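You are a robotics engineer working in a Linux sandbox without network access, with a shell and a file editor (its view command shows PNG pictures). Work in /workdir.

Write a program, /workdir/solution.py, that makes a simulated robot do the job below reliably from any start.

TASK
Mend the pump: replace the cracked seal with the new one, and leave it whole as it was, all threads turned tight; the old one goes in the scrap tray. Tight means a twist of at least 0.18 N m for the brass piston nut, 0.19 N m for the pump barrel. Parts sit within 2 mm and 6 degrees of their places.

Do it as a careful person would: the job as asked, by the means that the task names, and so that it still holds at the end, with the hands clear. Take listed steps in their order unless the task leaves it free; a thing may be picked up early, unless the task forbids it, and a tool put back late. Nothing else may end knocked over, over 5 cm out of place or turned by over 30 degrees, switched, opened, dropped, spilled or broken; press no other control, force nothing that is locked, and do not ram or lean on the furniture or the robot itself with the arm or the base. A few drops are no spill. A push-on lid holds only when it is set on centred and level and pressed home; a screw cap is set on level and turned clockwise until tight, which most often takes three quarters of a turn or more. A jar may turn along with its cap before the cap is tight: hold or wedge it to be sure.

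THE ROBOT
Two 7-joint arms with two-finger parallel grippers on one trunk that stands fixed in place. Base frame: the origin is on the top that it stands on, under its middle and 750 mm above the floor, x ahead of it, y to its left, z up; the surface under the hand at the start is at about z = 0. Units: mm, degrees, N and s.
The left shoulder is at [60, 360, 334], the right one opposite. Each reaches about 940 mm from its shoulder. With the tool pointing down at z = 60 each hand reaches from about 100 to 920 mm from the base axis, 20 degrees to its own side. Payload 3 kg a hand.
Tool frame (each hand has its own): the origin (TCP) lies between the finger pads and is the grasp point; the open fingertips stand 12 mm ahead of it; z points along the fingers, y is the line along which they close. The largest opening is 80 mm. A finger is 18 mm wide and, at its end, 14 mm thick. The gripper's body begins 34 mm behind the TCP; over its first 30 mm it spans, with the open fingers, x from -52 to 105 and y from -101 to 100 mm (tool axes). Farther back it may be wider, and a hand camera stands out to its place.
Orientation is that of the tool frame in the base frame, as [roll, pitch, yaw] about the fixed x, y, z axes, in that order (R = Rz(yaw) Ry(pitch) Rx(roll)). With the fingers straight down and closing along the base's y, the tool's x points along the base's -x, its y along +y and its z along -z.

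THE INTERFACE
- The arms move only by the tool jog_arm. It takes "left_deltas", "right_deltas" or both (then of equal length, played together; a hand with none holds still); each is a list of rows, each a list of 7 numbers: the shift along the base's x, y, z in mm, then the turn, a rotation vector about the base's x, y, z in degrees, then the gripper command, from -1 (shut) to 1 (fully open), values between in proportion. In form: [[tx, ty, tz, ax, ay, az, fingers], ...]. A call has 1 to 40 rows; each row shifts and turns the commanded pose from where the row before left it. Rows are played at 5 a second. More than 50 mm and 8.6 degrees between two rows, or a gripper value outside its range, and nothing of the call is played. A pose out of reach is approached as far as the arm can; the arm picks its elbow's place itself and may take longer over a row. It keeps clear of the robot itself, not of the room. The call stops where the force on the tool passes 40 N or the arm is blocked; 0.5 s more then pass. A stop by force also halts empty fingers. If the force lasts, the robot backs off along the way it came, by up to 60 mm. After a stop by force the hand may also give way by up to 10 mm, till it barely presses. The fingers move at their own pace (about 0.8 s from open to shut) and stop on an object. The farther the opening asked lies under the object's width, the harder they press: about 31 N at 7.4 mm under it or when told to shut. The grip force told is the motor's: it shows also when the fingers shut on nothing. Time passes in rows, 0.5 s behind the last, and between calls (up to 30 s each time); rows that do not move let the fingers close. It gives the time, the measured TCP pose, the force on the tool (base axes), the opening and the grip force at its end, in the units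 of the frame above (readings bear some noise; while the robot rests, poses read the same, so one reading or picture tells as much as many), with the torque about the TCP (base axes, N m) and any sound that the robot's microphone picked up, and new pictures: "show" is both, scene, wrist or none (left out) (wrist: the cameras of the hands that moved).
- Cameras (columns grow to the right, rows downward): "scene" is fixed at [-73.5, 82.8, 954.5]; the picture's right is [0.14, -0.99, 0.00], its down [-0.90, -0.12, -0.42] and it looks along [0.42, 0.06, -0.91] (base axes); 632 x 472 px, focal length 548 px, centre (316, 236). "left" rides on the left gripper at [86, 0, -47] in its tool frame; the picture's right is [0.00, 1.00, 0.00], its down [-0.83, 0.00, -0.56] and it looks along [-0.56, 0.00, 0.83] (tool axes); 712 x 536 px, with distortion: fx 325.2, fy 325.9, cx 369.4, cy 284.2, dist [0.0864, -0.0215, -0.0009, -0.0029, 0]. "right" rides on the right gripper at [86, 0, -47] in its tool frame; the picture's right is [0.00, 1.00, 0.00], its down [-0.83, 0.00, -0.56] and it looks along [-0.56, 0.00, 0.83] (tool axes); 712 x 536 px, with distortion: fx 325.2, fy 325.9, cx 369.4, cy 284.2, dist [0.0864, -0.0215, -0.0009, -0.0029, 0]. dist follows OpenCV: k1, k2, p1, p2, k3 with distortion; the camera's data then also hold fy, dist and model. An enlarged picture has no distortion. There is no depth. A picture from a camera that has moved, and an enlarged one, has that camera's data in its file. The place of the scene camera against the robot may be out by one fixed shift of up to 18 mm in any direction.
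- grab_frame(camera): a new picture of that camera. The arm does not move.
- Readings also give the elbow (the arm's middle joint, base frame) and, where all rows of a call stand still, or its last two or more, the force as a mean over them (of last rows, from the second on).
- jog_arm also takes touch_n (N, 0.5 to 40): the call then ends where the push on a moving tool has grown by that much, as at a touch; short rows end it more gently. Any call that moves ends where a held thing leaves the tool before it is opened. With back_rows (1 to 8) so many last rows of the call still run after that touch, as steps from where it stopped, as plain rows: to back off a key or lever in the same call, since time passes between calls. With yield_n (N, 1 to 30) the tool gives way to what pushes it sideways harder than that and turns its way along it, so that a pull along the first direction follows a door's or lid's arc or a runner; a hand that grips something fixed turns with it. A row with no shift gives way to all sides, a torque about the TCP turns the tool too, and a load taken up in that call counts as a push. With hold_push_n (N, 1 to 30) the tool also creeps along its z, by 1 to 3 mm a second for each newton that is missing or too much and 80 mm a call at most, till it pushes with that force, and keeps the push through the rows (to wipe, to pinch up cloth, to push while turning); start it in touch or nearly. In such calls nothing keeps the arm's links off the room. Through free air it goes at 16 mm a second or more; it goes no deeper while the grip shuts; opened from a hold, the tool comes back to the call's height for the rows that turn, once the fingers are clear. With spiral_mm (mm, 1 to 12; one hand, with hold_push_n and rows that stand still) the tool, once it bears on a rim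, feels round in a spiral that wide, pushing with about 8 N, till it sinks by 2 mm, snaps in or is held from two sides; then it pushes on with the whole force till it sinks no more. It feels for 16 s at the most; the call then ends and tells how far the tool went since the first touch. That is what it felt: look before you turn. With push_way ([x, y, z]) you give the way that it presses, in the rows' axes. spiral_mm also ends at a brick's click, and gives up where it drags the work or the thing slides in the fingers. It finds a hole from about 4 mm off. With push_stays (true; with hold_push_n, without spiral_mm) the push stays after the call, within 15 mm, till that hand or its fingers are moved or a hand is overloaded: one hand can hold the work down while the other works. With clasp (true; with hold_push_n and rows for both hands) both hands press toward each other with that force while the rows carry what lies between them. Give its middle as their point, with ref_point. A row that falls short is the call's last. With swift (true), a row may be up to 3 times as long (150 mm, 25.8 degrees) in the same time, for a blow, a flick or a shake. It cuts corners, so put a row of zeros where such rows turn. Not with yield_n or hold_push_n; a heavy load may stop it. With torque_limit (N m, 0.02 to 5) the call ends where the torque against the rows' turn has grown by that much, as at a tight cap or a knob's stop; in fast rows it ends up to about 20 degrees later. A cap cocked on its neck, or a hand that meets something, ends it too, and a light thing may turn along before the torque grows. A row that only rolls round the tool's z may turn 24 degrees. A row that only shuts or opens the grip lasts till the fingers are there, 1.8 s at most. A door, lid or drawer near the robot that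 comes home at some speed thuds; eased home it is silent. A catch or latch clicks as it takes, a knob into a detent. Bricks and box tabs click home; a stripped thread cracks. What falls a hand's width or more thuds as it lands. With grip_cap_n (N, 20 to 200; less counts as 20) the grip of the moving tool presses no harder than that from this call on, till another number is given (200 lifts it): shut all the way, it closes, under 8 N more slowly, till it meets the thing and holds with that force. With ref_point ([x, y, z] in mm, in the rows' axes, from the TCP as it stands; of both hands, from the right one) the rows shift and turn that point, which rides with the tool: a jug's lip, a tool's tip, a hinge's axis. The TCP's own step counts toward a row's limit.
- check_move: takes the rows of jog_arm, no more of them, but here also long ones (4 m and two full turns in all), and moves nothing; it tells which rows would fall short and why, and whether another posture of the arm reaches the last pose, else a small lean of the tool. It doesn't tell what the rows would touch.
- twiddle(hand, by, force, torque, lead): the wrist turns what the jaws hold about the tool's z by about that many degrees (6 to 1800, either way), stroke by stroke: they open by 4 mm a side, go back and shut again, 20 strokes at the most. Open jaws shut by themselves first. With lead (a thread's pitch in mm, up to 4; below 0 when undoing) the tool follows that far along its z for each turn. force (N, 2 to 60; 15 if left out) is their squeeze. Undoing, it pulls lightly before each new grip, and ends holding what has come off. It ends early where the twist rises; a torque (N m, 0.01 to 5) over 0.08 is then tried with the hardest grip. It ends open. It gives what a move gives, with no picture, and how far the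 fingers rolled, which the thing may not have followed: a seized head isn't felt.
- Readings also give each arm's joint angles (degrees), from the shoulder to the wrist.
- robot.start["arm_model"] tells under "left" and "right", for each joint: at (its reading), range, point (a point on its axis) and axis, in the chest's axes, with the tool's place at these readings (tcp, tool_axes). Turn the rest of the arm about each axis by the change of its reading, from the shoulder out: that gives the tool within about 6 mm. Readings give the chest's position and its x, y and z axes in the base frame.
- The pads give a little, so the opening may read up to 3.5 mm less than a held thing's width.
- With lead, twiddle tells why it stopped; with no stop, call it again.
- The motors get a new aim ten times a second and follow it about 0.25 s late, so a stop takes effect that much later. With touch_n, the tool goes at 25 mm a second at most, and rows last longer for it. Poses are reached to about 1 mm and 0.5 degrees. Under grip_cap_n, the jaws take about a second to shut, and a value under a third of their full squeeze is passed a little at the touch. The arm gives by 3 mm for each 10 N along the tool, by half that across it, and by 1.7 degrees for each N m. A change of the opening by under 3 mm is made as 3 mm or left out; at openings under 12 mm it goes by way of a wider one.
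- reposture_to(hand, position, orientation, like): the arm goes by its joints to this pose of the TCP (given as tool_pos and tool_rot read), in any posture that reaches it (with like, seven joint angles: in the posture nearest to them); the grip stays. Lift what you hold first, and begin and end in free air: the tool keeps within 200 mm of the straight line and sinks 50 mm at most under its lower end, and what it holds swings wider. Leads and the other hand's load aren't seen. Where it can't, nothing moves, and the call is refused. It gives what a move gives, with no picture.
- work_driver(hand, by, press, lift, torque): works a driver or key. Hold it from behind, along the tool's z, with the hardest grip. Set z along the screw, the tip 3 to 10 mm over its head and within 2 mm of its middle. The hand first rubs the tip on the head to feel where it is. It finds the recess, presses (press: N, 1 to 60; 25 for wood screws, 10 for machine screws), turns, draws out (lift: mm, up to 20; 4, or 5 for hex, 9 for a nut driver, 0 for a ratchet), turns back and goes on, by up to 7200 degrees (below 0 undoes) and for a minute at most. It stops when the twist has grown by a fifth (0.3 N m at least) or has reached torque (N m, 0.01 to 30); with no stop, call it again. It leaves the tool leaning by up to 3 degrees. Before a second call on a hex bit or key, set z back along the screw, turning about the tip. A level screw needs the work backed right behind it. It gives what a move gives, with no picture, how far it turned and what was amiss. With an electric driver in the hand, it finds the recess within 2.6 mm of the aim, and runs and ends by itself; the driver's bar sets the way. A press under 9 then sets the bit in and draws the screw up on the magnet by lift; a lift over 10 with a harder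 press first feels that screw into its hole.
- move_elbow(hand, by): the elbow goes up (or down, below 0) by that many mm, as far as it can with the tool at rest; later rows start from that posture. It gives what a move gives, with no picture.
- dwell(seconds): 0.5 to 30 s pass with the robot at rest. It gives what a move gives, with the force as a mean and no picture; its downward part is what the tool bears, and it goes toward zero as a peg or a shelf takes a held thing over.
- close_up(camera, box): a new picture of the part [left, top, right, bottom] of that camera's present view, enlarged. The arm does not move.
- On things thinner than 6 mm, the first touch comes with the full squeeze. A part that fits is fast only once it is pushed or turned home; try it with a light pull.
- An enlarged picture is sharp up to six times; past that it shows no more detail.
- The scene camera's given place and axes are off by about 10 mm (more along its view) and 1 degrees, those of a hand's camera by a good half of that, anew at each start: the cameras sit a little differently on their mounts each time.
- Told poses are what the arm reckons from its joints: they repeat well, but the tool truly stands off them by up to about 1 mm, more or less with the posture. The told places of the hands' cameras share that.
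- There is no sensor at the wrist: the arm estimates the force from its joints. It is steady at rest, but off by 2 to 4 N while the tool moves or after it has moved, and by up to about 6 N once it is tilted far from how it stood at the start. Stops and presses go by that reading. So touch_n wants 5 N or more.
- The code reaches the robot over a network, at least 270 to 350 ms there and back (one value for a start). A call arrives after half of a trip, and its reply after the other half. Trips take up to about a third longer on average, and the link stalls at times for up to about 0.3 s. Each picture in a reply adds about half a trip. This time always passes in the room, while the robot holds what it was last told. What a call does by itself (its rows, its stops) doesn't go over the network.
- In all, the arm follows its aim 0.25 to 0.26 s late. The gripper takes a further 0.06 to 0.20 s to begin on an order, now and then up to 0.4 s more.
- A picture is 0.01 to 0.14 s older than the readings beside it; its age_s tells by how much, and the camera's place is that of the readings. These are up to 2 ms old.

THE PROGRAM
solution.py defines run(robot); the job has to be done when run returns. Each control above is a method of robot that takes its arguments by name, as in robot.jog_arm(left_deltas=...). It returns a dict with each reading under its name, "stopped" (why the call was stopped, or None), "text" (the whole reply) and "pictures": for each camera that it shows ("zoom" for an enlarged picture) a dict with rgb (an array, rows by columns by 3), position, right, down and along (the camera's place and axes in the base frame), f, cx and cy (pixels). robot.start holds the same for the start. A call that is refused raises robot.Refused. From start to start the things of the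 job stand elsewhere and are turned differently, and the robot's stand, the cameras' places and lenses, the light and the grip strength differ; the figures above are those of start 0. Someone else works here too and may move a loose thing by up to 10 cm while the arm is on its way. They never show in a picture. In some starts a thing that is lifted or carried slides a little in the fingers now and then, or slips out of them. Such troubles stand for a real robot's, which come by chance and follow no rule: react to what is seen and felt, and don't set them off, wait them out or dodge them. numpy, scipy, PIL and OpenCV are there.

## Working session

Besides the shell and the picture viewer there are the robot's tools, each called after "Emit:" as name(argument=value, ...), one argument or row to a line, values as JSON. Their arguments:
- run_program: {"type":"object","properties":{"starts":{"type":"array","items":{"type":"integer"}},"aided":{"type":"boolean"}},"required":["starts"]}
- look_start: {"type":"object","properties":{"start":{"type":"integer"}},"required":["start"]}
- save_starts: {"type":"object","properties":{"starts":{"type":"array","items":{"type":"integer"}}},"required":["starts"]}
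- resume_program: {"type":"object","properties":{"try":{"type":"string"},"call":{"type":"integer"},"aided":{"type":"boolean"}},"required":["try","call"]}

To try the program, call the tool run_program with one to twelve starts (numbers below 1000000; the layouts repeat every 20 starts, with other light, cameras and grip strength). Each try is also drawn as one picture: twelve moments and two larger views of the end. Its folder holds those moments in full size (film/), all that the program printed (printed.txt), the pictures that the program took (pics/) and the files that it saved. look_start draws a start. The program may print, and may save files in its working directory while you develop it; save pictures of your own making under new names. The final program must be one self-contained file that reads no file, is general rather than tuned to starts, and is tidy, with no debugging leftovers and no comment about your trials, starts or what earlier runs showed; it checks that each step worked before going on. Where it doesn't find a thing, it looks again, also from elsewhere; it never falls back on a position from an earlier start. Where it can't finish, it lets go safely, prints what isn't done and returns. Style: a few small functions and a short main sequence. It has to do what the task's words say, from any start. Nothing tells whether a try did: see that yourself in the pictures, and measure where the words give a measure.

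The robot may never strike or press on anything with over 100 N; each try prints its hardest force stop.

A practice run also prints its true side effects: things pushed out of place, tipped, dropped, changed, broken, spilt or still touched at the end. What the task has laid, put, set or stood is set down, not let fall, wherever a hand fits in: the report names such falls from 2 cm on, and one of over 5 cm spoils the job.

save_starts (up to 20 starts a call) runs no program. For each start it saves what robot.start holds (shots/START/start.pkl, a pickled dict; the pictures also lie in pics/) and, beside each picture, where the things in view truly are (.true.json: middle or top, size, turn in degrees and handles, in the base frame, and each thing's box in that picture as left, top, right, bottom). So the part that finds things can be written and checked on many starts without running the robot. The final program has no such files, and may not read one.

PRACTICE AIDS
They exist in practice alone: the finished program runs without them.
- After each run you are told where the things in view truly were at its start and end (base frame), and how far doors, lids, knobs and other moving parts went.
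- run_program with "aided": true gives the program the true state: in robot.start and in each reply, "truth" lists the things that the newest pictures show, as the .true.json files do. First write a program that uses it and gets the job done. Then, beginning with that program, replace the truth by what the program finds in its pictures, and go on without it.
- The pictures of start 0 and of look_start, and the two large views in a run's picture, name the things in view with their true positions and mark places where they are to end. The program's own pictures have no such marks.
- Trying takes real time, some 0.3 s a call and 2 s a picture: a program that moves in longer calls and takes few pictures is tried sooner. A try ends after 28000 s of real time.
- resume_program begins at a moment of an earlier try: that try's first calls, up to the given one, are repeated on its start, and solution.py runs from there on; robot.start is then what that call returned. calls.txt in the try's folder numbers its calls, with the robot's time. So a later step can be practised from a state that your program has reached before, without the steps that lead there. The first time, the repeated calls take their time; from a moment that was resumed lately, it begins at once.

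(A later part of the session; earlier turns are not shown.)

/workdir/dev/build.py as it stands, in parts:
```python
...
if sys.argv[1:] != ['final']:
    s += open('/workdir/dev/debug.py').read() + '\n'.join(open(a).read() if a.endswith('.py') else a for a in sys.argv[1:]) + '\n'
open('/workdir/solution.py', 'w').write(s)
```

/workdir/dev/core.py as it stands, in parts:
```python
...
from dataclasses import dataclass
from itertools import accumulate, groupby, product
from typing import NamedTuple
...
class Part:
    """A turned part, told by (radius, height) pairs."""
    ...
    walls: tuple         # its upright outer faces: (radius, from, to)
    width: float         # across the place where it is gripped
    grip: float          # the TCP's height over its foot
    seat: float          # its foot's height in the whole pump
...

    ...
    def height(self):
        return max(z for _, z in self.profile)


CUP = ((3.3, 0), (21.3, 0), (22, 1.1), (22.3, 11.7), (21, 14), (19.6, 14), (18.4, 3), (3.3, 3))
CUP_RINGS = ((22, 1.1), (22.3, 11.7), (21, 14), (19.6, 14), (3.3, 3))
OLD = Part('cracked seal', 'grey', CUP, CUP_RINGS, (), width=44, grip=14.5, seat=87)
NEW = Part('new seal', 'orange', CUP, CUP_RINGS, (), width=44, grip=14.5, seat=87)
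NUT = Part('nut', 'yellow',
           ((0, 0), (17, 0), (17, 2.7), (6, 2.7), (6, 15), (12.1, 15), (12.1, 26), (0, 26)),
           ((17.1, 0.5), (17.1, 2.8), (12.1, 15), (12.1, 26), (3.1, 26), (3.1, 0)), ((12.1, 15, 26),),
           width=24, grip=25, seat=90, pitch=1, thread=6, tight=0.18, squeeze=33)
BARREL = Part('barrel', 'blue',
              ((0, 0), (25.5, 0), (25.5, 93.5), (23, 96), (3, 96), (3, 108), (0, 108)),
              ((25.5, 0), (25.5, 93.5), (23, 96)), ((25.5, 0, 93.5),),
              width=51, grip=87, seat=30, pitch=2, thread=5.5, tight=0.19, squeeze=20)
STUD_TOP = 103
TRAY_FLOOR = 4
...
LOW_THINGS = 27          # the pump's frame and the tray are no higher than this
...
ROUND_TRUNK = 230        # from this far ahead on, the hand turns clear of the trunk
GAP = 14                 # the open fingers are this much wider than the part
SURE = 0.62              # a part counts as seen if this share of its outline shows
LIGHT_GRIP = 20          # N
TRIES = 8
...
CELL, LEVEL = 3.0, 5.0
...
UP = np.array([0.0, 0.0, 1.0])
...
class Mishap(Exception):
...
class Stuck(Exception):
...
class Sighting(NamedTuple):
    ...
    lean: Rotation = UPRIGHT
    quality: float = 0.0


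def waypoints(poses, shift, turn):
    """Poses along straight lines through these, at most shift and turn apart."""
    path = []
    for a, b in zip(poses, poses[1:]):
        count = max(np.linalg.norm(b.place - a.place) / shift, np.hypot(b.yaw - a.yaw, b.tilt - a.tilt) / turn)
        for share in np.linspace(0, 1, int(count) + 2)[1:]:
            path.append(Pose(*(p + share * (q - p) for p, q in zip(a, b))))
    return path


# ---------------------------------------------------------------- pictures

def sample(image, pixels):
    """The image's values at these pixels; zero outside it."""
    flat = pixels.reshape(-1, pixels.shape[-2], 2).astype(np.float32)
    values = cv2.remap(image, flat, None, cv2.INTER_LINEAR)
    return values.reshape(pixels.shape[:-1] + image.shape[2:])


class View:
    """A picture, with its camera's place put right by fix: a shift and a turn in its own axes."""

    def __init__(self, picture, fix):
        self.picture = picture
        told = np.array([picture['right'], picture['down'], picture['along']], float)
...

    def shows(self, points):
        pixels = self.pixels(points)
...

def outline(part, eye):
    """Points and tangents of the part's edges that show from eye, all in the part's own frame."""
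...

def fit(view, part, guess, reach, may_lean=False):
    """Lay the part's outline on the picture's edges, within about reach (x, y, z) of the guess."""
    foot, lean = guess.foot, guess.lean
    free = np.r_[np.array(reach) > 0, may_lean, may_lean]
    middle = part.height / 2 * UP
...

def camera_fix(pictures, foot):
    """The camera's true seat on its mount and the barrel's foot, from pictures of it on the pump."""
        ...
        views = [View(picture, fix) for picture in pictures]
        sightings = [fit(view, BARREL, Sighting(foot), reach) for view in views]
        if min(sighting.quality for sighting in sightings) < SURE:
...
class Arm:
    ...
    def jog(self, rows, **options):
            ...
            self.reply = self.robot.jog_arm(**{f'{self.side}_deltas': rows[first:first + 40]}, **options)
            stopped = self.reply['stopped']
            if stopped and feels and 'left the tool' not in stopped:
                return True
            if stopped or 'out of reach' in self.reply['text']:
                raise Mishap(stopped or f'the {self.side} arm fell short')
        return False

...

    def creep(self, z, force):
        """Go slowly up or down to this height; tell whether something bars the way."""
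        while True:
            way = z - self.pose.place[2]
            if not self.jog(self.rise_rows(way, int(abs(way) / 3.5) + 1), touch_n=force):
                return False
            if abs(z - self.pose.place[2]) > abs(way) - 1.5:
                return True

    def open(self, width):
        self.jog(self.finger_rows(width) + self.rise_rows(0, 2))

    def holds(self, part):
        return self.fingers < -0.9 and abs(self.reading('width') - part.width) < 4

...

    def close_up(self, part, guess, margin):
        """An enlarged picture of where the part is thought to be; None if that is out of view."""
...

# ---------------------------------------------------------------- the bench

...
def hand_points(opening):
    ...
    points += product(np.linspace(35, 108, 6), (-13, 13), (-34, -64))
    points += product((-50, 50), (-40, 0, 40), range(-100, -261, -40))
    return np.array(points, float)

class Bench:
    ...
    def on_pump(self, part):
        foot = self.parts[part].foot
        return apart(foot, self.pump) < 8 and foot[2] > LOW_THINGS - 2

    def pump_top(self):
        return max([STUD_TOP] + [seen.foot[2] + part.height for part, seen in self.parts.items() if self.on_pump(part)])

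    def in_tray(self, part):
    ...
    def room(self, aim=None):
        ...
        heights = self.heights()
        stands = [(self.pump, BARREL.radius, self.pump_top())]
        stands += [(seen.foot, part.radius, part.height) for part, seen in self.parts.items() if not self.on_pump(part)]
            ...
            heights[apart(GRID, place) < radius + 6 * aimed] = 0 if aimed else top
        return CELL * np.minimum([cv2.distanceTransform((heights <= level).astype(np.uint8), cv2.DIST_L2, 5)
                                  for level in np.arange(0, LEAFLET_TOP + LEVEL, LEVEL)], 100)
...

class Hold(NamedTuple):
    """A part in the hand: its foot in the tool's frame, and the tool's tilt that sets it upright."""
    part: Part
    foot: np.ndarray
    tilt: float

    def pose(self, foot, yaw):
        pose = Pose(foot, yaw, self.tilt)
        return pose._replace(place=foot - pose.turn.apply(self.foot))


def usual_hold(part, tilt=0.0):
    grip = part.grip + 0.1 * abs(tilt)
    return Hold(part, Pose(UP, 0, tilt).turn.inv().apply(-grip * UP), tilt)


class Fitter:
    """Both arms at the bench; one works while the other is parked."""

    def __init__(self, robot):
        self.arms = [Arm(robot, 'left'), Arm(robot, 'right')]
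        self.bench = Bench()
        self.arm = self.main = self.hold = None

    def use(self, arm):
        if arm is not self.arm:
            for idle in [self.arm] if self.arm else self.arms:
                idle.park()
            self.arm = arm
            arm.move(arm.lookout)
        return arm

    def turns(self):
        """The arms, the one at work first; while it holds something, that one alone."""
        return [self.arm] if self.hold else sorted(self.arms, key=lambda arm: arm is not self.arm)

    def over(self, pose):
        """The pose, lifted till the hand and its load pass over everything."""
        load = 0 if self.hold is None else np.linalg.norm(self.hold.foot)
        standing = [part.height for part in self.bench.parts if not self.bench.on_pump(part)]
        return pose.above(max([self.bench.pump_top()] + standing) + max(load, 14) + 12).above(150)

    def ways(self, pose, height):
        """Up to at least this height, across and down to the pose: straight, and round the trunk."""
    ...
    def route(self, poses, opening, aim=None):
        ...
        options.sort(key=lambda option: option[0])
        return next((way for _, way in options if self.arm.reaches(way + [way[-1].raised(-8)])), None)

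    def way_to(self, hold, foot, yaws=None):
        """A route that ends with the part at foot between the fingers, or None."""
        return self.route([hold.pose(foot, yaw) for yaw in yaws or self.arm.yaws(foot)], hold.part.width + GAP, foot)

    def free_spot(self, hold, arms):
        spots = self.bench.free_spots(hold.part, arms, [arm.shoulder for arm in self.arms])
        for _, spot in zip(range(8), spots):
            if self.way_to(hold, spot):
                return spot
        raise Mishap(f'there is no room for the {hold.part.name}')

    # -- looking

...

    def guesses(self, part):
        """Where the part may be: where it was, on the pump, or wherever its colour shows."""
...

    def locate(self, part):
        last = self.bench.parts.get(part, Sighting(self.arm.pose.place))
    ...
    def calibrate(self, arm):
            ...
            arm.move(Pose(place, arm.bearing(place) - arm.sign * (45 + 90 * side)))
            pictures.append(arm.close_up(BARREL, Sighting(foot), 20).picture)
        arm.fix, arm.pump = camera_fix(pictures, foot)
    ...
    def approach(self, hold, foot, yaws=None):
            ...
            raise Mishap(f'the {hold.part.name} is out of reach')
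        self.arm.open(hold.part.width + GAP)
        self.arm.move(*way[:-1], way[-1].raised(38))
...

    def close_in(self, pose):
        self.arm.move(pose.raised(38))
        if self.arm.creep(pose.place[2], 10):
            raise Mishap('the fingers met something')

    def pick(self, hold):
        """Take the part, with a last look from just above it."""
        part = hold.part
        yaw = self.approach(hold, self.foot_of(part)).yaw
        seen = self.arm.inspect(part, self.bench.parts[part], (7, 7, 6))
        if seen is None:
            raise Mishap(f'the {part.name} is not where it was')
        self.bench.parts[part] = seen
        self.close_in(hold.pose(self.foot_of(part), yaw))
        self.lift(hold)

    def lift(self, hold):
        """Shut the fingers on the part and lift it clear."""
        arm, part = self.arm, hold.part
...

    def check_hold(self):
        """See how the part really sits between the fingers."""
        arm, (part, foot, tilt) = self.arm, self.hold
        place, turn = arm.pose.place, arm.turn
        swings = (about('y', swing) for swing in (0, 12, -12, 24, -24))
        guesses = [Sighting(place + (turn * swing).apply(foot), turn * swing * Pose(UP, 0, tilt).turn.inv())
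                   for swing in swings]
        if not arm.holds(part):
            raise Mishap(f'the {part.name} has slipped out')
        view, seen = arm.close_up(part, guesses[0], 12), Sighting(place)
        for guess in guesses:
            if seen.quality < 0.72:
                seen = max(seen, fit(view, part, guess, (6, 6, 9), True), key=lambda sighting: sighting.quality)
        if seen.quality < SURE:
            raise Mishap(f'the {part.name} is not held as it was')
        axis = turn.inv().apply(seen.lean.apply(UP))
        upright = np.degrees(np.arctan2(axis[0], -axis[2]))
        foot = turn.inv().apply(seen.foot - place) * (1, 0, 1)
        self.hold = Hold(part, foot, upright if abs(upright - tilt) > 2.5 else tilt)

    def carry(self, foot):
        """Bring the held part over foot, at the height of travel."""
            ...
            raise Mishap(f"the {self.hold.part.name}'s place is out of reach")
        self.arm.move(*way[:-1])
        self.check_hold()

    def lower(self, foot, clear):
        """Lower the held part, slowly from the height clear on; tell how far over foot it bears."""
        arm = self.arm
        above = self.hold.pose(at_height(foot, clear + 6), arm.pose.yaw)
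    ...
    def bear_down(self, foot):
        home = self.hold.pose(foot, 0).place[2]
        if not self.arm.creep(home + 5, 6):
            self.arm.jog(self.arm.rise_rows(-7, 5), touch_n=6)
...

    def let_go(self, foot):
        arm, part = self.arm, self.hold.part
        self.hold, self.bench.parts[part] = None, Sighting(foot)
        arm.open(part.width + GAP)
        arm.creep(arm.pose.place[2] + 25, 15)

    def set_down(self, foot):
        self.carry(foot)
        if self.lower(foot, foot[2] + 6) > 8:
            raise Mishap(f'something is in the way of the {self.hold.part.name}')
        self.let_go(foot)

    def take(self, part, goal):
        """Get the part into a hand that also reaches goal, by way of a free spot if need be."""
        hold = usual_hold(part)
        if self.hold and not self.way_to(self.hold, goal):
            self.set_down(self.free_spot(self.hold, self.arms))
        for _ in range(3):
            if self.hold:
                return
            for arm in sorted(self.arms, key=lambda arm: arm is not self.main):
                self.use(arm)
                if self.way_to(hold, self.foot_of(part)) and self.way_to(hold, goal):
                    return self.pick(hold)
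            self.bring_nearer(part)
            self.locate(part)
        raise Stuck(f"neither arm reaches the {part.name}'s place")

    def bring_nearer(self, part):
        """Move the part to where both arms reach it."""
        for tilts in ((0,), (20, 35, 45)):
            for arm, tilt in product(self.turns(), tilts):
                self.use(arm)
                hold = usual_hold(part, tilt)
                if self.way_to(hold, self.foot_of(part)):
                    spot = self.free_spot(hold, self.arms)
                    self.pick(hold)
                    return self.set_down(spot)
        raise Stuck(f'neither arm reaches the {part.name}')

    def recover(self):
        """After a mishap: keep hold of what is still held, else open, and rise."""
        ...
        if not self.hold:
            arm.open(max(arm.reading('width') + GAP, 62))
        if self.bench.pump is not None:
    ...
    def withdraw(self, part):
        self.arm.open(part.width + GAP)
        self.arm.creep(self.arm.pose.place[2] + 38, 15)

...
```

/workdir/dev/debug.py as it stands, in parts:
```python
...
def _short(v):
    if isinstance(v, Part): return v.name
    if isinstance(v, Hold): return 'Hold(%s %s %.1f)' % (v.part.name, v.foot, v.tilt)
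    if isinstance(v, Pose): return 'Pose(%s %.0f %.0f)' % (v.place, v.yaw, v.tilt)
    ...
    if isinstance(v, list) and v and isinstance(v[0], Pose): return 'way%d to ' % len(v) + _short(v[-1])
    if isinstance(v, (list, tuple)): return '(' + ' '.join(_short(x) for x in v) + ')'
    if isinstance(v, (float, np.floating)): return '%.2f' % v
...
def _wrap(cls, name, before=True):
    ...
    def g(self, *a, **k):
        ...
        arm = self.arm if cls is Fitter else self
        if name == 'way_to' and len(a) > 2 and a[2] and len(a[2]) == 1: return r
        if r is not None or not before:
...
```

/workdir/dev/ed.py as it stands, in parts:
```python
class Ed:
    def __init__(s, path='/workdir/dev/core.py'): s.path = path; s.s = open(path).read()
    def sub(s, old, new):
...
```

View /workdir/tmp/m.png

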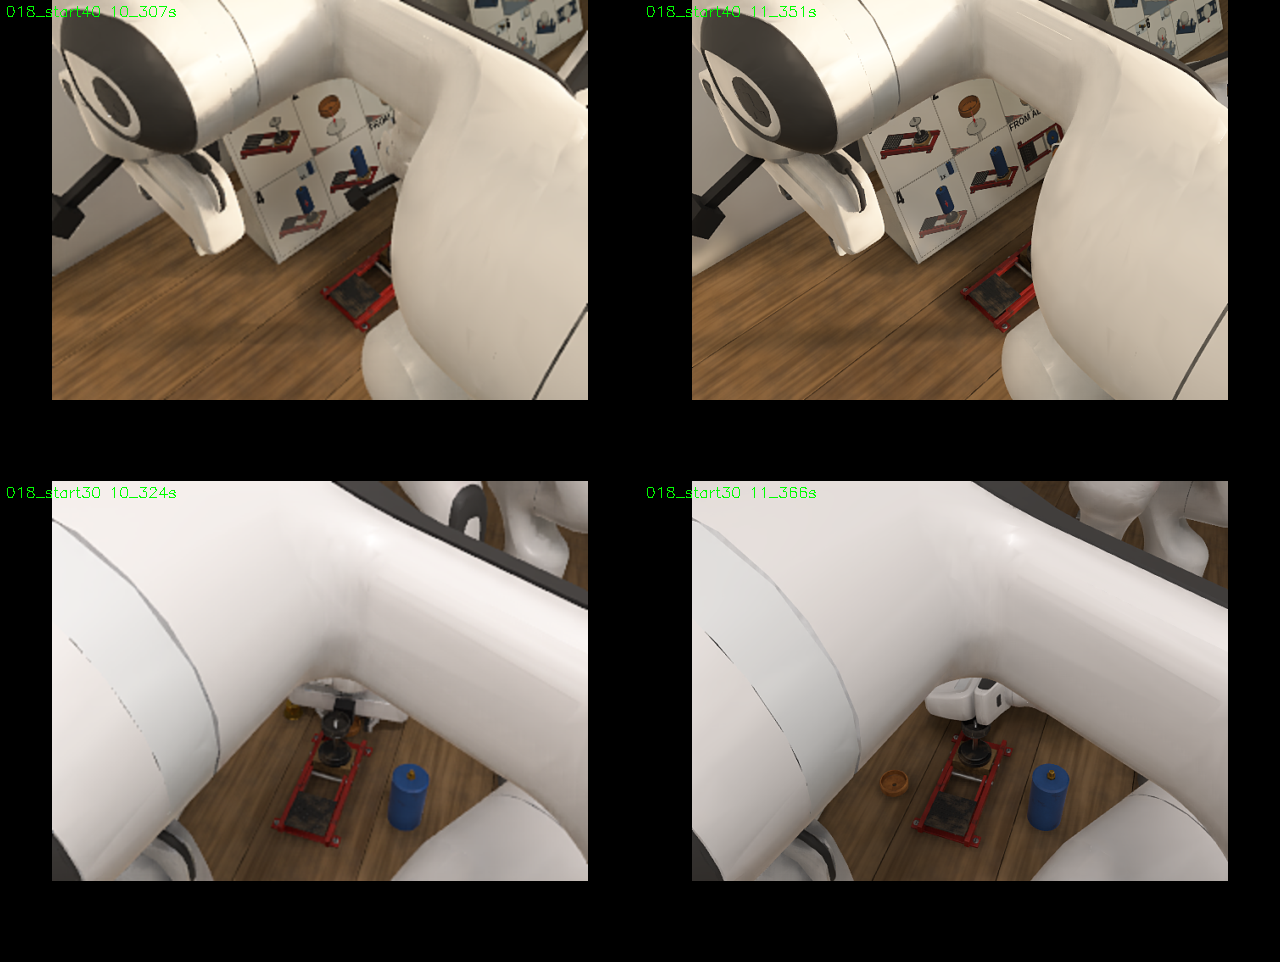

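```bash
cd /workdir && cp dev/core.py dev/core_v3.py && python3 - <<'E'
import sys; sys.path.insert(0,'/workdir/dev')
from ed import Ed
e=Ed()
# ---- parts
e.sub('''    width: float         # across the place where it is gripped
''','''    rests: tuple         # how it may lie on the bench: (lean from upright, its middle's height)
    width: float         # across the place where it is gripped
''')
e.sub('''        return max(z for _, z in self.profile)

''','''        return max(z for _, z in self.profile)

    @property
    def opening(self):
        """How wide the fingers open for it."""
        return 2 * self.radius + 14

    @property
    def hull(self):
        """Points on its surface."""
        return np.array([(r * np.cos(a), r * np.sin(a), z)
                         for r, z in self.profile for a in np.radians(range(0, 360, 20))])

''')
e.between("CUP_RINGS =","STUD_TOP",'''CUP_RINGS = ((22, 1.1), (22.3, 11.7), (21, 14), (19.6, 14), (3.3, 3), (3.3, 0))
CUP_RESTS = ((0, 7), (180, 7), (90, 22.2))
OLD = Part('cracked seal', 'grey', CUP, CUP_RINGS, (), CUP_RESTS, width=44, grip=14.5, seat=87)
NEW = Part('new seal', 'orange', CUP, CUP_RINGS, (), CUP_RESTS, width=44, grip=14.5, seat=87)
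NUT = Part('nut', 'yellow',
           ((0, 0), (17, 0), (17, 2.7), (6, 2.7), (6, 15), (12.1, 15), (12.1, 26), (0, 26)),
           ((17.1, 0.5), (17.1, 2.8), (12.1, 15), (12.1, 26), (3.1, 26), (3.1, 0)), ((12.1, 15, 26),),
           ((0, 13), (180, 13), (102, 14.5)),
           width=24, grip=25, seat=90, pitch=1, thread=6, tight=0.18, squeeze=33)
BARREL = Part('barrel', 'blue',
              ((0, 0), (25.5, 0), (25.5, 93.5), (23, 96), (3, 96), (3, 108), (0, 108)),
              ((25.5, 0), (25.5, 93.5), (23, 96)), ((25.5, 0, 93.5),),
              ((0, 54), (90, 25.5)),
              width=51, grip=87, seat=30, pitch=2, thread=5.5, tight=0.19, squeeze=20)
''')
e.sub("GAP = 14                 # the open fingers are this much wider than the part\n","")
e.sub('''    quality: float = 0.0

''','''    quality: float = 0.0

    @property
    def axis(self):
        return self.lean.apply(UP)

    @property
    def angle(self):
        """How far the part leans from upright."""
        return np.degrees(np.arccos(np.clip(self.axis[2], -1, 1)))

    @property
    def fallen(self):
        return self.angle > 12


def best(sightings):
    return max(sightings, key=lambda sighting: sighting.quality)


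def attitudes(part, angle, middle):
    """The part with its middle here, leaning by this angle in every direction."""
    step = 400 / max(part.height, 2 * part.radius) if angle % 180 else 360
    leans = (about('z', heading) * about('y', angle) for heading in np.arange(0, 360, step))
    return [Sighting(middle - lean.apply(part.height / 2 * UP), lean) for lean in leans]

''')
e.sub('''    def shows(self, points):''','''    def behind(self, point, z):
        """Where the line of sight through the point comes to height z."""
        return self.origin + (point - self.origin) * (z - self.origin[2]) / (point[2] - self.origin[2])

    def shows(self, points):''')
e.between("def outline(part, eye):","def camera_fix(",'''def edges(part, eye):
    """Points and tangents of the part's edges that show from eye, all in the part's own frame."""
    points, tangents = [], []
    for r, z in part.rings:
        a = np.linspace(0, 2 * np.pi, int(24 + 2.5 * r), endpoint=False)
        points.append(np.c_[r * np.cos(a), r * np.sin(a), z + 0 * a])
        tangents.append(np.c_[-np.sin(a), np.cos(a), 0 * a])
    for (r, low, high), side in product(part.walls, (-1, 1)):
        if np.hypot(*eye[:2]) > r:
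            a = np.arctan2(eye[1], eye[0]) + side * np.arccos(r / np.hypot(*eye[:2]))
            rise = np.outer(np.arange(low, high, 3.0), UP)
            points.append(rise + [r * np.cos(a), r * np.sin(a), 0])
            tangents.append(0 * rise + UP)
    points, tangents = np.vstack(points), np.vstack(tangents)
    section = cv2.fillPoly(np.zeros((1200, 320), np.uint8), [np.int32(np.array(part.profile) * 10)], 1)
    section = cv2.erode(section, np.ones((5, 5)))
    rays = points[:, None] + unit(eye - points)[:, None] * np.arange(0.5, 110, 0.7)[:, None]
    hidden = sample(section, 10 * np.dstack([np.hypot(rays[..., 0], rays[..., 1]), rays[..., 2]])).any(1)
    return points[~hidden], tangents[~hidden]


class Outline:
    """A part's edges as they show near a guess, to be laid on a picture's slopes."""

    def __init__(self, view, slopes, part, guess):
        self.view, self.slopes, self.part = view, slopes, part
        self.foot, self.lean = foot, lean = guess.foot, guess.lean
        self.points, tangents = edges(part, lean.inv().apply(view.origin - foot))
        self.tangents = unit(view.pixels(foot + lean.apply(self.points + 0.1 * tangents))
                             - view.pixels(foot + lean.apply(self.points)))

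    def contrast(self, foot, lean):
        """How fast the picture changes across and along the edges."""
        pixels = self.view.pixels(foot[..., None, :] + lean.apply(self.points))
        (xx, xy, yy), (u, v) = np.moveaxis(sample(self.slopes, pixels), -1, 0), self.tangents.T
        along = np.maximum(xx * u * u + 2 * xy * u * v + yy * v * v, 0)
        return np.sqrt(np.maximum(xx + yy - along, 0)), np.sqrt(along)

    def worth(self, foot, lean):
        across, along = self.contrast(foot, lean)
        return (np.sqrt(across + 0.002) - np.sqrt(along + 0.002)).mean(-1)

    def search(self, span, step):
        """Go to the best place on a grid; give its worth."""
        counts = 2 * np.ceil(np.array(span) / step / (1, 1, 1.5)).astype(int) + 1
        feet = self.foot + np.array(list(product(*(np.linspace(-r, r, n) for r, n in zip(span, counts)))))
        worths = np.concatenate([self.worth(some, self.lean) for some in np.array_split(feet, len(feet) // 900 + 1)])
        self.foot = feet[worths.argmax()]
        return worths.max()

    def settle(self, free, step):
        """Go to the best place and lean close by; free tells which of three shifts and two turns may change."""
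        middle = self.part.height / 2 * UP

        def moved(values):
            change = np.zeros(5)
            change[free] = values
            lean = self.lean * Rotation.from_rotvec([*change[3:], 0], degrees=True)
            return self.foot + change[:3] + self.lean.apply(middle) - lean.apply(middle), lean

        simplex = np.vstack([np.zeros(free.sum()), np.eye(free.sum()) * step])
        self.foot, self.lean = moved(minimize(lambda values: -self.worth(*moved(values)), simplex[0],
                                              method='Nelder-Mead',
                                              options=dict(initial_simplex=simplex, xatol=0.03, fatol=1e-4)).x)

    def sighting(self):
        across, along = self.contrast(self.foot, self.lean)
        shown = self.view.shows(self.foot + self.lean.apply(self.points))
        quality = (across > 2 * along + 0.008)[shown].sum() / max(shown.sum(), 0.6 * len(shown))
        return Sighting(self.foot, self.lean, quality)


def fit(view, part, guesses, reach, may_lean=False):
    """Lay the part's outline on the picture's edges, within about reach (x, y, z) of one of the guesses."""
    free = np.r_[np.array(reach) > 0, may_lean, may_lean]
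    scale = view.picture['f'] / view.local(guesses[0].foot + guesses[0].axis * part.height / 2)[2]
    for blur, span in ((0.8, reach), (0.35, np.minimum(reach, 3)), (0.2, np.zeros(3))):
        slopes = view.slopes(max(blur * scale, 1.2))
        outlines = [Outline(view, slopes, part, guess) for guess in guesses]
        outline = max(outlines, key=lambda outline: outline.search(span, 1.5 * blur))
        outline.settle(free, 1.5 * blur)
        guesses = [outline.sighting()]
    return guesses[0]


''')
e.sub("fit(view, BARREL, Sighting(foot), reach)","fit(view, BARREL, [Sighting(foot)], reach)")
# ---- arm
e.between("    def creep(self","    def open(self",'''    def creep(self, z, force):
        """Go slowly up or down to this height; tell whether something bars the way."""
        stalls = 0
        while stalls < 2:
            way = z - self.pose.place[2]
            if not self.jog(self.rise_rows(way, int(abs(way) / 3.5) + 1), touch_n=force):
                return False
            stalls += abs(z - self.pose.place[2]) > abs(way) - 1.5
        return True

''')
e.sub('''            stopped = self.reply['stopped']
            if stopped and feels and 'left the tool' not in stopped:
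                return True
            if stopped or 'out of reach' in self.reply['text']:
                raise Mishap(stopped or f'the {self.side} arm fell short')
''','''            stopped = self.reply['stopped'] or ('out of reach' in self.reply['text'] and 'the arm fell short')
            if stopped and feels and 'left the tool' not in stopped:
                return True
            if stopped:
                raise Mishap(stopped)
''')
e.sub("and abs(self.reading('width') - part.width) < 4","and part.width - 4 < self.reading('width') < 2 * part.radius + 4")
e.between("    def close_up(self","# ---------------------------------------------------------------- the bench",'''    def close_up(self, points, margin):
        """An enlarged picture of these points and a margin round them; None if they are out of view."""
        view, place, turn = self.wide
        points = np.vstack([points + shift for shift in product((-margin, margin), repeat=3)])
        points = place + (turn * self.turn.inv()).apply(points - self.pose.place)
        if not view.shows(points.mean(0)):
            return None
        pixels = view.pixels(points)
        middle, half = (pixels.max(0) + pixels.min(0)) / 2, np.maximum(np.ptp(pixels, axis=0) / 2, (60, 45))
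        box = np.clip([middle - half, middle + half], 0, view.size).astype(int).ravel().tolist()
        return View(self.robot.close_up(camera=self.side, box=box)['pictures']['zoom'], self.fix)

    def inspect(self, part, guess, reach, may_lean=False):
        """The part as seen within reach of the guess, or None."""
        view = self.close_up(guess.foot + guess.lean.apply(part.hull), max(reach) + 3)
        seen = view and fit(view, part, [guess], reach, may_lean)
        if seen and seen.quality > SURE and (np.abs(seen.foot - guess.foot) < np.add(reach, 4)).all():
            return seen
        return None

    def examine(self, part, patch, floor):
        """The part, however it lies, at a patch of its colour and no higher up than on floor; or None."""
        view = self.close_up(patch, 0.7 * part.radius + 5)
        for rise in sorted({0, floor / 2}) if view else ():
            seen = best(fit(view, part, attitudes(part, angle, view.behind(patch.mean(0), z + rise)),
                            (12, 12, rise), rise or angle % 180) for angle, z in part.rests)
            if seen.quality > SURE:
                return seen
        return None


''')
e.sub("free = np.r_[np.array(reach) > 0, may_lean, may_lean]","free = np.r_[reach, may_lean, may_lean] > 0")
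e.sub("    points += product((-50, 50), (-40, 0, 40), range(-100, -261, -40))\n",
'''    points += product((-48, 48), (-30, 30), (-100, -140))
    points += [(side * 88 + 55 * np.cos(a), y, -210 + 55 * np.sin(a))
               for side, y, a in product((-1, 1), (-45, 0, 45), np.radians(range(0, 360, 30)))]
''')
# ---- bench
e.sub('''        foot = self.parts[part].foot
        return apart(foot, self.pump) < 8 and foot[2] > LOW_THINGS - 2
''','''        seen = self.parts[part]
        return apart(seen.foot, self.pump) < 5 and seen.foot[2] > LOW_THINGS - 2 and not seen.fallen
''')
e.between("        stands = [(self.pump, BARREL.radius","        return CELL * np.minimum",'''        things = [(self.pump[None], BARREL.radius, self.pump_top())]
        things += [(seen.foot + np.outer(np.linspace(0, part.height, 6), seen.axis), part.radius, self.top(part))
                   for part, seen in self.parts.items() if not self.on_pump(part)]
        for spine, radius, top in things:
            aimed = aim is not None and apart(spine[0], aim) < 15
            heights[apart(GRID[:, :, None], spine).min(-1) < radius + 6 * aimed] = 0 if aimed else top
''')
e.sub('''    def pump_top(self):
        return max([STUD_TOP] + [seen.foot[2] + part.height for part, seen in self.parts.items() if self.on_pump(part)])
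''','''    def top(self, part):
        seen = self.parts[part]
        return seen.foot[2] + seen.lean.apply(part.hull)[:, 2].max()

    def pump_top(self):
        return max([STUD_TOP] + [self.top(part) for part in self.parts if self.on_pump(part)])
''')
# ---- holds
e.between("class Hold(NamedTuple):","class Fitter:",'''class Hold(NamedTuple):
    """A part in the hand: its foot in the tool's frame, and the tool's tilt that sets it upright.

    Where it isn't held true, these are the point that is to meet the bench and the tilt to let go at.
    """
    part: Part
    foot: np.ndarray
    tilt: float
    true: bool = True

    def pose(self, foot, yaw):
        pose = Pose(foot, yaw, self.tilt)
        return pose._replace(place=foot - pose.turn.apply(self.foot))


def usual_hold(part, tilt=0.0):
    grip = part.grip + 0.1 * abs(tilt)
    return Hold(part, Pose(UP, 0, tilt).turn.inv().apply(-grip * UP), tilt)


def depth(points, tilt):
    """How far these points of the tool's frame reach below the TCP."""
    return -Pose(UP, 0, tilt).turn.apply(points)[:, 2].min()


def righting_grip(part, seen, tilt, sense):
    """For a fallen part: the hold that takes it at this tilt, the yaw for that, and the hold to let go in.

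    In between the hand tilts in this sense, as far towards upright as the bench lets it.
    """
    hand = hand_points(part.opening)
    yaw = np.degrees(np.arctan2(-sense * seen.axis[1], -sense * seen.axis[0]))
    pose = Pose(seen.foot + (part.grip - 5) * seen.axis, yaw, tilt).above(depth(hand, tilt) + 2)
    hull = pose.turn.inv().apply(seen.foot + seen.lean.apply(part.hull) - pose.place)
    turns = [seen.angle, *np.arange(min(seen.angle, 90), 70, -2), 0]
    ends = (tilt + sense * turn for turn in turns)
    end = next((end for end in ends if depth(hand, end) < depth(hull, end) + 10), tilt)
    turn = Pose(UP, 0, end).turn
    under = at_height(turn.apply(hull.mean(0)), -max(depth(hull, end), depth(hand, end) + 5))
    return (Hold(part, pose.turn.inv().apply(seen.foot - pose.place), tilt, False), yaw,
            Hold(part, turn.inv().apply(under), end, False))


''')
e.between("        standing = [part.height","    def ways(self",'''        top = max([STUD_TOP] + [self.bench.top(part) for part in self.bench.parts])
        return pose.above(top + max(load, 14) + 12).above(150)

''')
e.sub('''        return next((way for _, way in options if self.arm.reaches(way + [way[-1].raised(-8)])), None)
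''','''        return next((way for spare, (_, way) in product((8, 0), options)
                     if self.arm.reaches(way + [way[-1].raised(-spare)])), None)
''')
e.between("    def way_to(self","    # -- looking",'''    def way_to(self, hold, foot, yaws=None):
        """A route that ends with the part at foot between the fingers, or None."""
        poses = [hold.pose(foot, yaw) for yaw in (self.arm.yaws(foot) if yaws is None else yaws)]
        return self.route(poses, hold.part.opening, foot)

    def free_spot(self, hold, arms):
        """A bare place, handy for these arms, that the working one can bring the part to; or None."""
        spots = self.bench.free_spots(hold.part, arms, [arm.shoulder for arm in self.arms])
        return next((spot for spot in islice(spots, 12) if self.way_to(hold, spot)), None)

''')
e.sub("import accumulate, groupby, product","import accumulate, groupby, islice, product")
e.between("    def guesses(self, part):","    def locate(self",'''    def sightings(self, part):
        """Look where the part was, on the pump, and wherever its colour shows; each look gives it or None."""
        arm, bench = self.arm, self.bench
        if part in bench.parts:
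            yield arm.inspect(part, bench.parts[part], (7, 7, 6 * bench.on_pump(part)), bench.parts[part].fallen)
        mounted = Sighting(at_height(bench.pump, part.seat + part.thread))
        if part is not NEW or OLD not in bench.parts or not bench.on_pump(OLD):
            yield arm.inspect(part, mounted, (3, 3, 7))
        area = 4 * part.radius ** 2
        patches = blobs(self.glance().mask(part.colour, arm.wood, part.height / 2), 0.2 * area, 5 * area)
        heights = bench.heights()
        for patch in sorted(patches, key=lambda patch: apart(patch.mean(0), arm.pose.place)):
            floor = heights[tuple(cells(patch.mean(0)))]
            if floor < 80:
                yield arm.examine(part, patch + part.height / 2 * UP, min(floor, LOW_THINGS))
        if part is not NEW or OLD not in bench.parts or not bench.on_pump(OLD):
            yield arm.inspect(part, mounted._replace(foot=mounted.foot + 8 * UP), (12, 12, 12), True)

    def look_for(self, part):
        """Look for the part from where the hand is; tell whether it was seen."""
        seen = next(filter(None, self.sightings(part)), None)
        if seen:
            self.bench.parts[part] = seen
        return bool(seen)

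''')
e.sub("arm.close_up(BARREL, Sighting(foot), 20)","arm.close_up(foot + BARREL.hull, 24)")
e.sub("self.arm.open(hold.part.width + GAP)","self.arm.open(hold.part.opening)")
e.between("    def close_in(self","    def lift(self",'''    def close_in(self, pose):
        self.arm.move(pose.raised(38))
        self.arm.creep(pose.place[2], 10)
        if np.linalg.norm(self.arm.pose.place - pose.place) > 4.5:
            raise Mishap('the fingers did not get round the part')

    def pick(self, hold, yaws=None):
        """Take the part, with a last look from just above it."""
        part = hold.part
        yaw = self.approach(hold, self.foot_of(part), yaws).yaw
        seen = self.arm.inspect(part, self.bench.parts[part], (7, 7, 6 * hold.true))
        if seen is None:
            raise Mishap(f'the {part.name} is not where it was')
        self.bench.parts[part] = seen
        self.close_in(hold.pose(self.foot_of(part), yaw))
        self.lift(hold)

''')
e.between("    def check_hold(self):","    def carry(self",'''    def check_hold(self):
        """See how the part really sits between the fingers."""
        arm, (part, foot, tilt, _) = self.arm, self.hold
        place, turn = arm.pose.place, arm.turn
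        swings = (turn * about('y', swing) for swing in (0, 12, -12, 24, -24))
        guesses = [Sighting(place + swung.apply(foot), swung * Pose(UP, 0, tilt).turn.inv()) for swung in swings]
        view, seen = arm.close_up(guesses[0].foot + guesses[0].lean.apply(part.hull), 15), guesses[0]
        for guess in guesses:
            if seen.quality < 0.72:
                seen = best([seen, fit(view, part, [guess], (6, 6, 9), True)])
        if seen.quality < SURE:
            self.hold = self.hold._replace(true=False)
            raise Mishap(f'the {part.name} is not held as it was')
        axis = turn.inv().apply(seen.axis)
        upright = np.degrees(np.arctan2(axis[0], -axis[2]))
        foot = turn.inv().apply(seen.foot - place) * (1, 0, 1)
        self.hold = Hold(part, foot, upright if abs(upright - tilt) > 2.5 else tilt)

''')
e.sub('''        self.arm.move(*way[:-1])
        self.check_hold()
''','''        self.arm.move(*way[:-1])
        if not self.arm.holds(self.hold.part):
            raise Mishap(f'the {self.hold.part.name} has slipped out')
        if self.hold.true:
            self.check_hold()
''')
e.sub("if not self.arm.creep(home + 5, 6):","if not self.arm.creep(home + 5, 7):")
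e.between("    def let_go(self","    def recover(self",'''    def let_go(self, foot):
        arm, hold, self.hold = self.arm, self.hold, None
        if hold.true:
            self.bench.parts[hold.part] = Sighting(foot)
        arm.open(hold.part.opening)
        arm.creep(arm.pose.place[2] + 25, 15)

    def set_down(self, foot):
        """Set the held part down at foot, and see how it has come to stand."""
        part = self.hold.part
        if foot is None:
            raise Mishap(f'there is no room for the {part.name}')
        self.carry(foot)
        if self.lower(foot, foot[2] + 6) > 8 and self.hold.true:
            raise Mishap(f'something is in the way of the {part.name}')
        self.let_go(foot)
        if part not in self.bench.parts:
            self.locate(part)

    def take(self, part, goal):
        """Get the part upright into a hand that also reaches goal, by way of free spots if need be."""
        if self.hold:
            if self.hold.true and self.way_to(self.hold, goal):
                return None
            self.set_down(self.free_spot(self.hold, self.arms))
        hold = usual_hold(part)
        for _ in range(TRIES):
            for arm in () if self.bench.parts[part].fallen else sorted(self.arms, key=lambda arm: arm is not self.main):
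                self.use(arm)
                if self.way_to(hold, self.foot_of(part)) and self.way_to(hold, goal):
                    return self.pick(hold)
            self.make_handy(part)
        raise Stuck(f"the {part.name} can't be brought to its place")

    def grips(self, part, tilts):
        """At each tilt: a hold that takes the part, the yaws for that, and the hold to let go in."""
        seen, usual = self.bench.parts[part], self.arm.yaws(self.foot_of(part))
        for tilt in tilts:
            if not seen.fallen:
                yield usual_hold(part, tilt), usual, usual_hold(part, tilt)
                continue
            for sense in (1, -1):
                if sense * tilt <= 0:
                    hold, yaw, release = righting_grip(part, seen, tilt, sense)
                    yaw += 360 * np.round((usual.mean() - yaw) / 360)
                    yield hold, usual if seen.angle > 168 else [yaw], release

    def make_handy(self, part):
        """Move the part to where both arms reach it, turning it towards upright if it has fallen over."""
        rounds = ((-24, 42), (-12, 25, 0)) if self.bench.parts[part].fallen else ((0,), (20, 35, 45))
        for tilts in rounds:
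            for arm in self.turns():
                self.use(arm)
                for hold, yaws, release in self.grips(part, tilts):
                    spot = self.free_spot(release, self.arms) if self.way_to(hold, self.foot_of(part), yaws) else None
                    if spot is not None:
                        self.pick(hold, yaws)
                        self.hold = release
                        return self.set_down(spot)
        raise Stuck(f'neither arm reaches the {part.name}')

''')
e.sub("arm.open(max(arm.reading('width') + GAP, 62))","arm.open(max(arm.reading('width') + 14, 62))")
e.sub("        self.arm.open(part.width + GAP)\n        self.arm.creep(self.arm.pose.place[2] + 38, 15)","        self.arm.open(part.opening)\n        self.arm.creep(self.arm.pose.place[2] + 38, 15)")
e.save()
d=open('dev/debug.py').read()
d=d.replace("bring_nearer","make_handy").replace("def fit(view, part, guess, reach, may_lean=False):\n    seen = _fit(view, part, guess, reach, may_lean)","def fit(view, part, guesses, reach, may_lean=False):\n    seen = _fit(view, part, guesses, reach, may_lean); guess = guesses[0]")
d=d.replace("'Hold(%s %s %.1f)' % (v.part.name, v.foot, v.tilt)","'Hold(%s %s %.1f%s)' % (v.part.name, v.foot, v.tilt, '' if v.true else ' F')").replace("if name == 'way_to' and len(a) > 2 and a[2] and len(a[2]) == 1: return r","if name == 'way_to' and len(a) > 2 and a[2] is not None and len(a[2]) == 1 and a[0].true: return r")
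d=d.replace("    if isinstance(v, (list, tuple)): return","    if isinstance(v, (list, np.ndarray)) and len(v) > 6: return '..'\n    if isinstance(v, (list, tuple)): return")
open('dev/debug.py','w').write(d)
E
grep -n "GAP" dev/core.py
cat > dev/t_examine.py <<'E'
import sys, pickle, time, glob; sys.path.insert(0,'/workdir/dev')
from core import *
np.set_printoptions(suppress=True, precision=1)
P={p.name:p for p in (OLD,NEW,NUT,BARREL)}
def view_of(l):
    pic=dict(l['lens']); pic['rgb']=cv2.imdecode(l['jpg'],1)
    v=View(pic,np.zeros(6)); v.origin,v.axes=l['origin'],l['axes']; return v
def exam(view,part,place,rise=0):
    return [fit(view, part, attitudes(part, angle, view.behind(place, z + rise)), (12, 12, rise), rise or angle % 180) for angle, z in part.rests]
def show(tag,part,res,t):
    b=best(res)
    print(tag,' '.join('%.2f'%r.quality for r in res),'angle %.0f head %.0f'%(b.angle,np.degrees(np.arctan2(b.axis[1],b.axis[0]))), 'err',b.foot+b.axis*part.height/2-t['centre'] if t else None, 'true tilt', t and t['tilt'])
if __name__=='__main__':
    for run in ('017_start31','018_start71'):
        L=[l for l in pickle.load(open(f'runs/{run}/looks.pkl','rb')) if l['part']=='nut' and tuple(l['reach'])==(12,12,0) and l['truth'] and l['truth'][0]['tilt']>50]
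        near=[l for l in L if apart(l['guess'][0],l['truth'][0]['centre'])<15]; far=[l for l in L if apart(l['guess'][0],l['truth'][0]['centre'])>40]
        t0=time.time()
        for l in near[::2]: show('near',NUT,exam(view_of(l),NUT,at_height(l['guess'][0],13)),l['truth'][0])
        print('time',(time.time()-t0)/len(near[::2]))
        print('false',[round(float(best(exam(view_of(l),NUT,at_height(l['guess'][0],13))).quality),2) for l in far[::2]])
        t0=time.time(); print('false, free',[round(float(best(exam(view_of(l),NUT,at_height(l['guess'][0],13),13.5)).quality),2) for l in far[:4]], (time.time()-t0)/4)
    for s in pickle.load(open('runs/018_start45/shots.pkl','rb')):
        w=View(s['wide'],s['fix'])
        for name,pic in s['zooms'].items():
            part=P[name]; t=[t for t in s['truth'] if t['name'].endswith(name)][0]; area=4*part.radius**2
            ps=[p for p in blobs(w.mask(part.colour,s['wood'],part.height/2),0.2*area,5*area) if apart(p.mean(0),t['centre'])<50]
            if not ps: print(name,'no patch'); continue
            place=at_height(ps[0].mean(0),part.height/2)
            show(name+' blob off %s'%(w.behind(place,t['centre'][2])-t['centre'])[:2],part,exam(View(pic,s['fix']),part,place),t)
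E
python3 dev/t_examine.py
```

```text
near 0.27 0.23 0.77 angle 100 head 141 err [-0.9  0.3  0.5] true tilt 102
near 0.18 0.20 0.71 angle 103 head 140 err [ 1.3 -0.3  0.5] true tilt 102
near 0.21 0.41 0.74 angle 103 head 139 err [-0.8 -1.7  0.5] true tilt 102
near 0.22 0.30 0.74 angle 103 head 139 err [ 1.4 -0.8  0.5] true tilt 102
near 0.23 0.20 0.81 angle 101 head 140 err [0.1 1.4 0.5] true tilt 102
near 0.26 0.27 0.73 angle 102 head 140 err [0.  1.6 0.5] true tilt 102
near 0.24 0.28 0.65 angle 101 head 140 err [0.9 0.1 0.5] true tilt 102
near 0.15 0.29 0.72 angle 101 head 140 err [2.3 0.3 0.5] true tilt 102
near 0.21 0.27 0.72 angle 101 head 141 err [-0.1  0.8  0.5] true tilt 102
time 0.8727913697560629
false [0.29, 0.34, 0.41, 0.23, 0.33, 0.38, 0.34]
false, free [0.31, 0.31, 0.33, 0.3] 5.752719759941101
near 0.31 0.85 0.56 angle 180 head 0 err [ 2.1 -0.2  0. ] true tilt 180
near 0.36 1.00 0.39 angle 180 head 0 err [ 1.2 -0.8  0. ] true tilt 180
near 0.29 0.88 0.76 angle 180 head 0 err [ 2.7 -1.9  0. ] true tilt 180
near 0.37 1.00 0.56 angle 180 head 0 err [0.4 1.  0. ] true tilt 180
near 0.33 0.85 0.53 angle 180 head 0 err [ 0.7 -0.4 -0. ] true tilt 180
near 0.26 0.94 0.32 angle 180 head 0 err [-0.   0.1  0. ] true tilt 180
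near 0.29 0.94 0.55 angle 180 head 0 err [0.8 0.3 0. ] true tilt 180
near 0.30 0.96 0.44 angle 180 head 0 err [ 0.  -0.4  0. ] true tilt 180
time 0.864585280418396
false [0.29, 0.43, 0.48]
false, free [0.25, 0.25, 0.43, 0.35] 6.489216089248657
new seal blob off [ 2.9 -1.5] 0.89 0.74 0.58 angle 0 head 0 err [ 0.8 -1.1  0. ] true tilt 0
nut blob off [2.  0.7] 0.86 0.40 0.33 angle 0 head 0 err [-0.   0.1  0. ] true tilt 0
barrel blob off [-0.2  3.1] 0.29 0.94 angle 90 head -179 err [-1.1  0.1  0.5] true tilt 90
nut blob off [-1.  -2.1] 0.90 0.45 0.31 angle 0 head 0 err [-0.5 -0.4  0. ] true tilt 0
barrel blob off [9.1 4.4] 0.15 0.88 angle 89 head -1 err [11.2 -1.4  0.5] true tilt 90
nut blob off [-0.1 -3.1] 0.88 0.54 0.25 angle 0 head 0 err [ 0.3 -0.8  0. ] true tilt 0
barrel blob off [9.3 1.5] 0.17 0.80 angle 88 head -1 err [12.  -1.5  0.5] true tilt 90
new seal blob off [ 2.  -1.3] 0.93 0.73 0.49 angle 0 head 0 err [ 0.9 -0.8  0. ] true tilt 0
nut blob off [2.1 1.3] 0.86 0.54 0.34 angle 0 head 0 err [-0.3  0.1  0. ] true tilt 0
barrel blob off [2.4 2.1] 0.16 0.94 angle 90 head -179 err [-1.1  0.2  0.5] true tilt 90
new seal blob off [-0.5 -1.2] 0.94 0.70 0.51 angle 0 head 0 err [-1.6 -0.5  0. ] true tilt 0
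nut no patch
```

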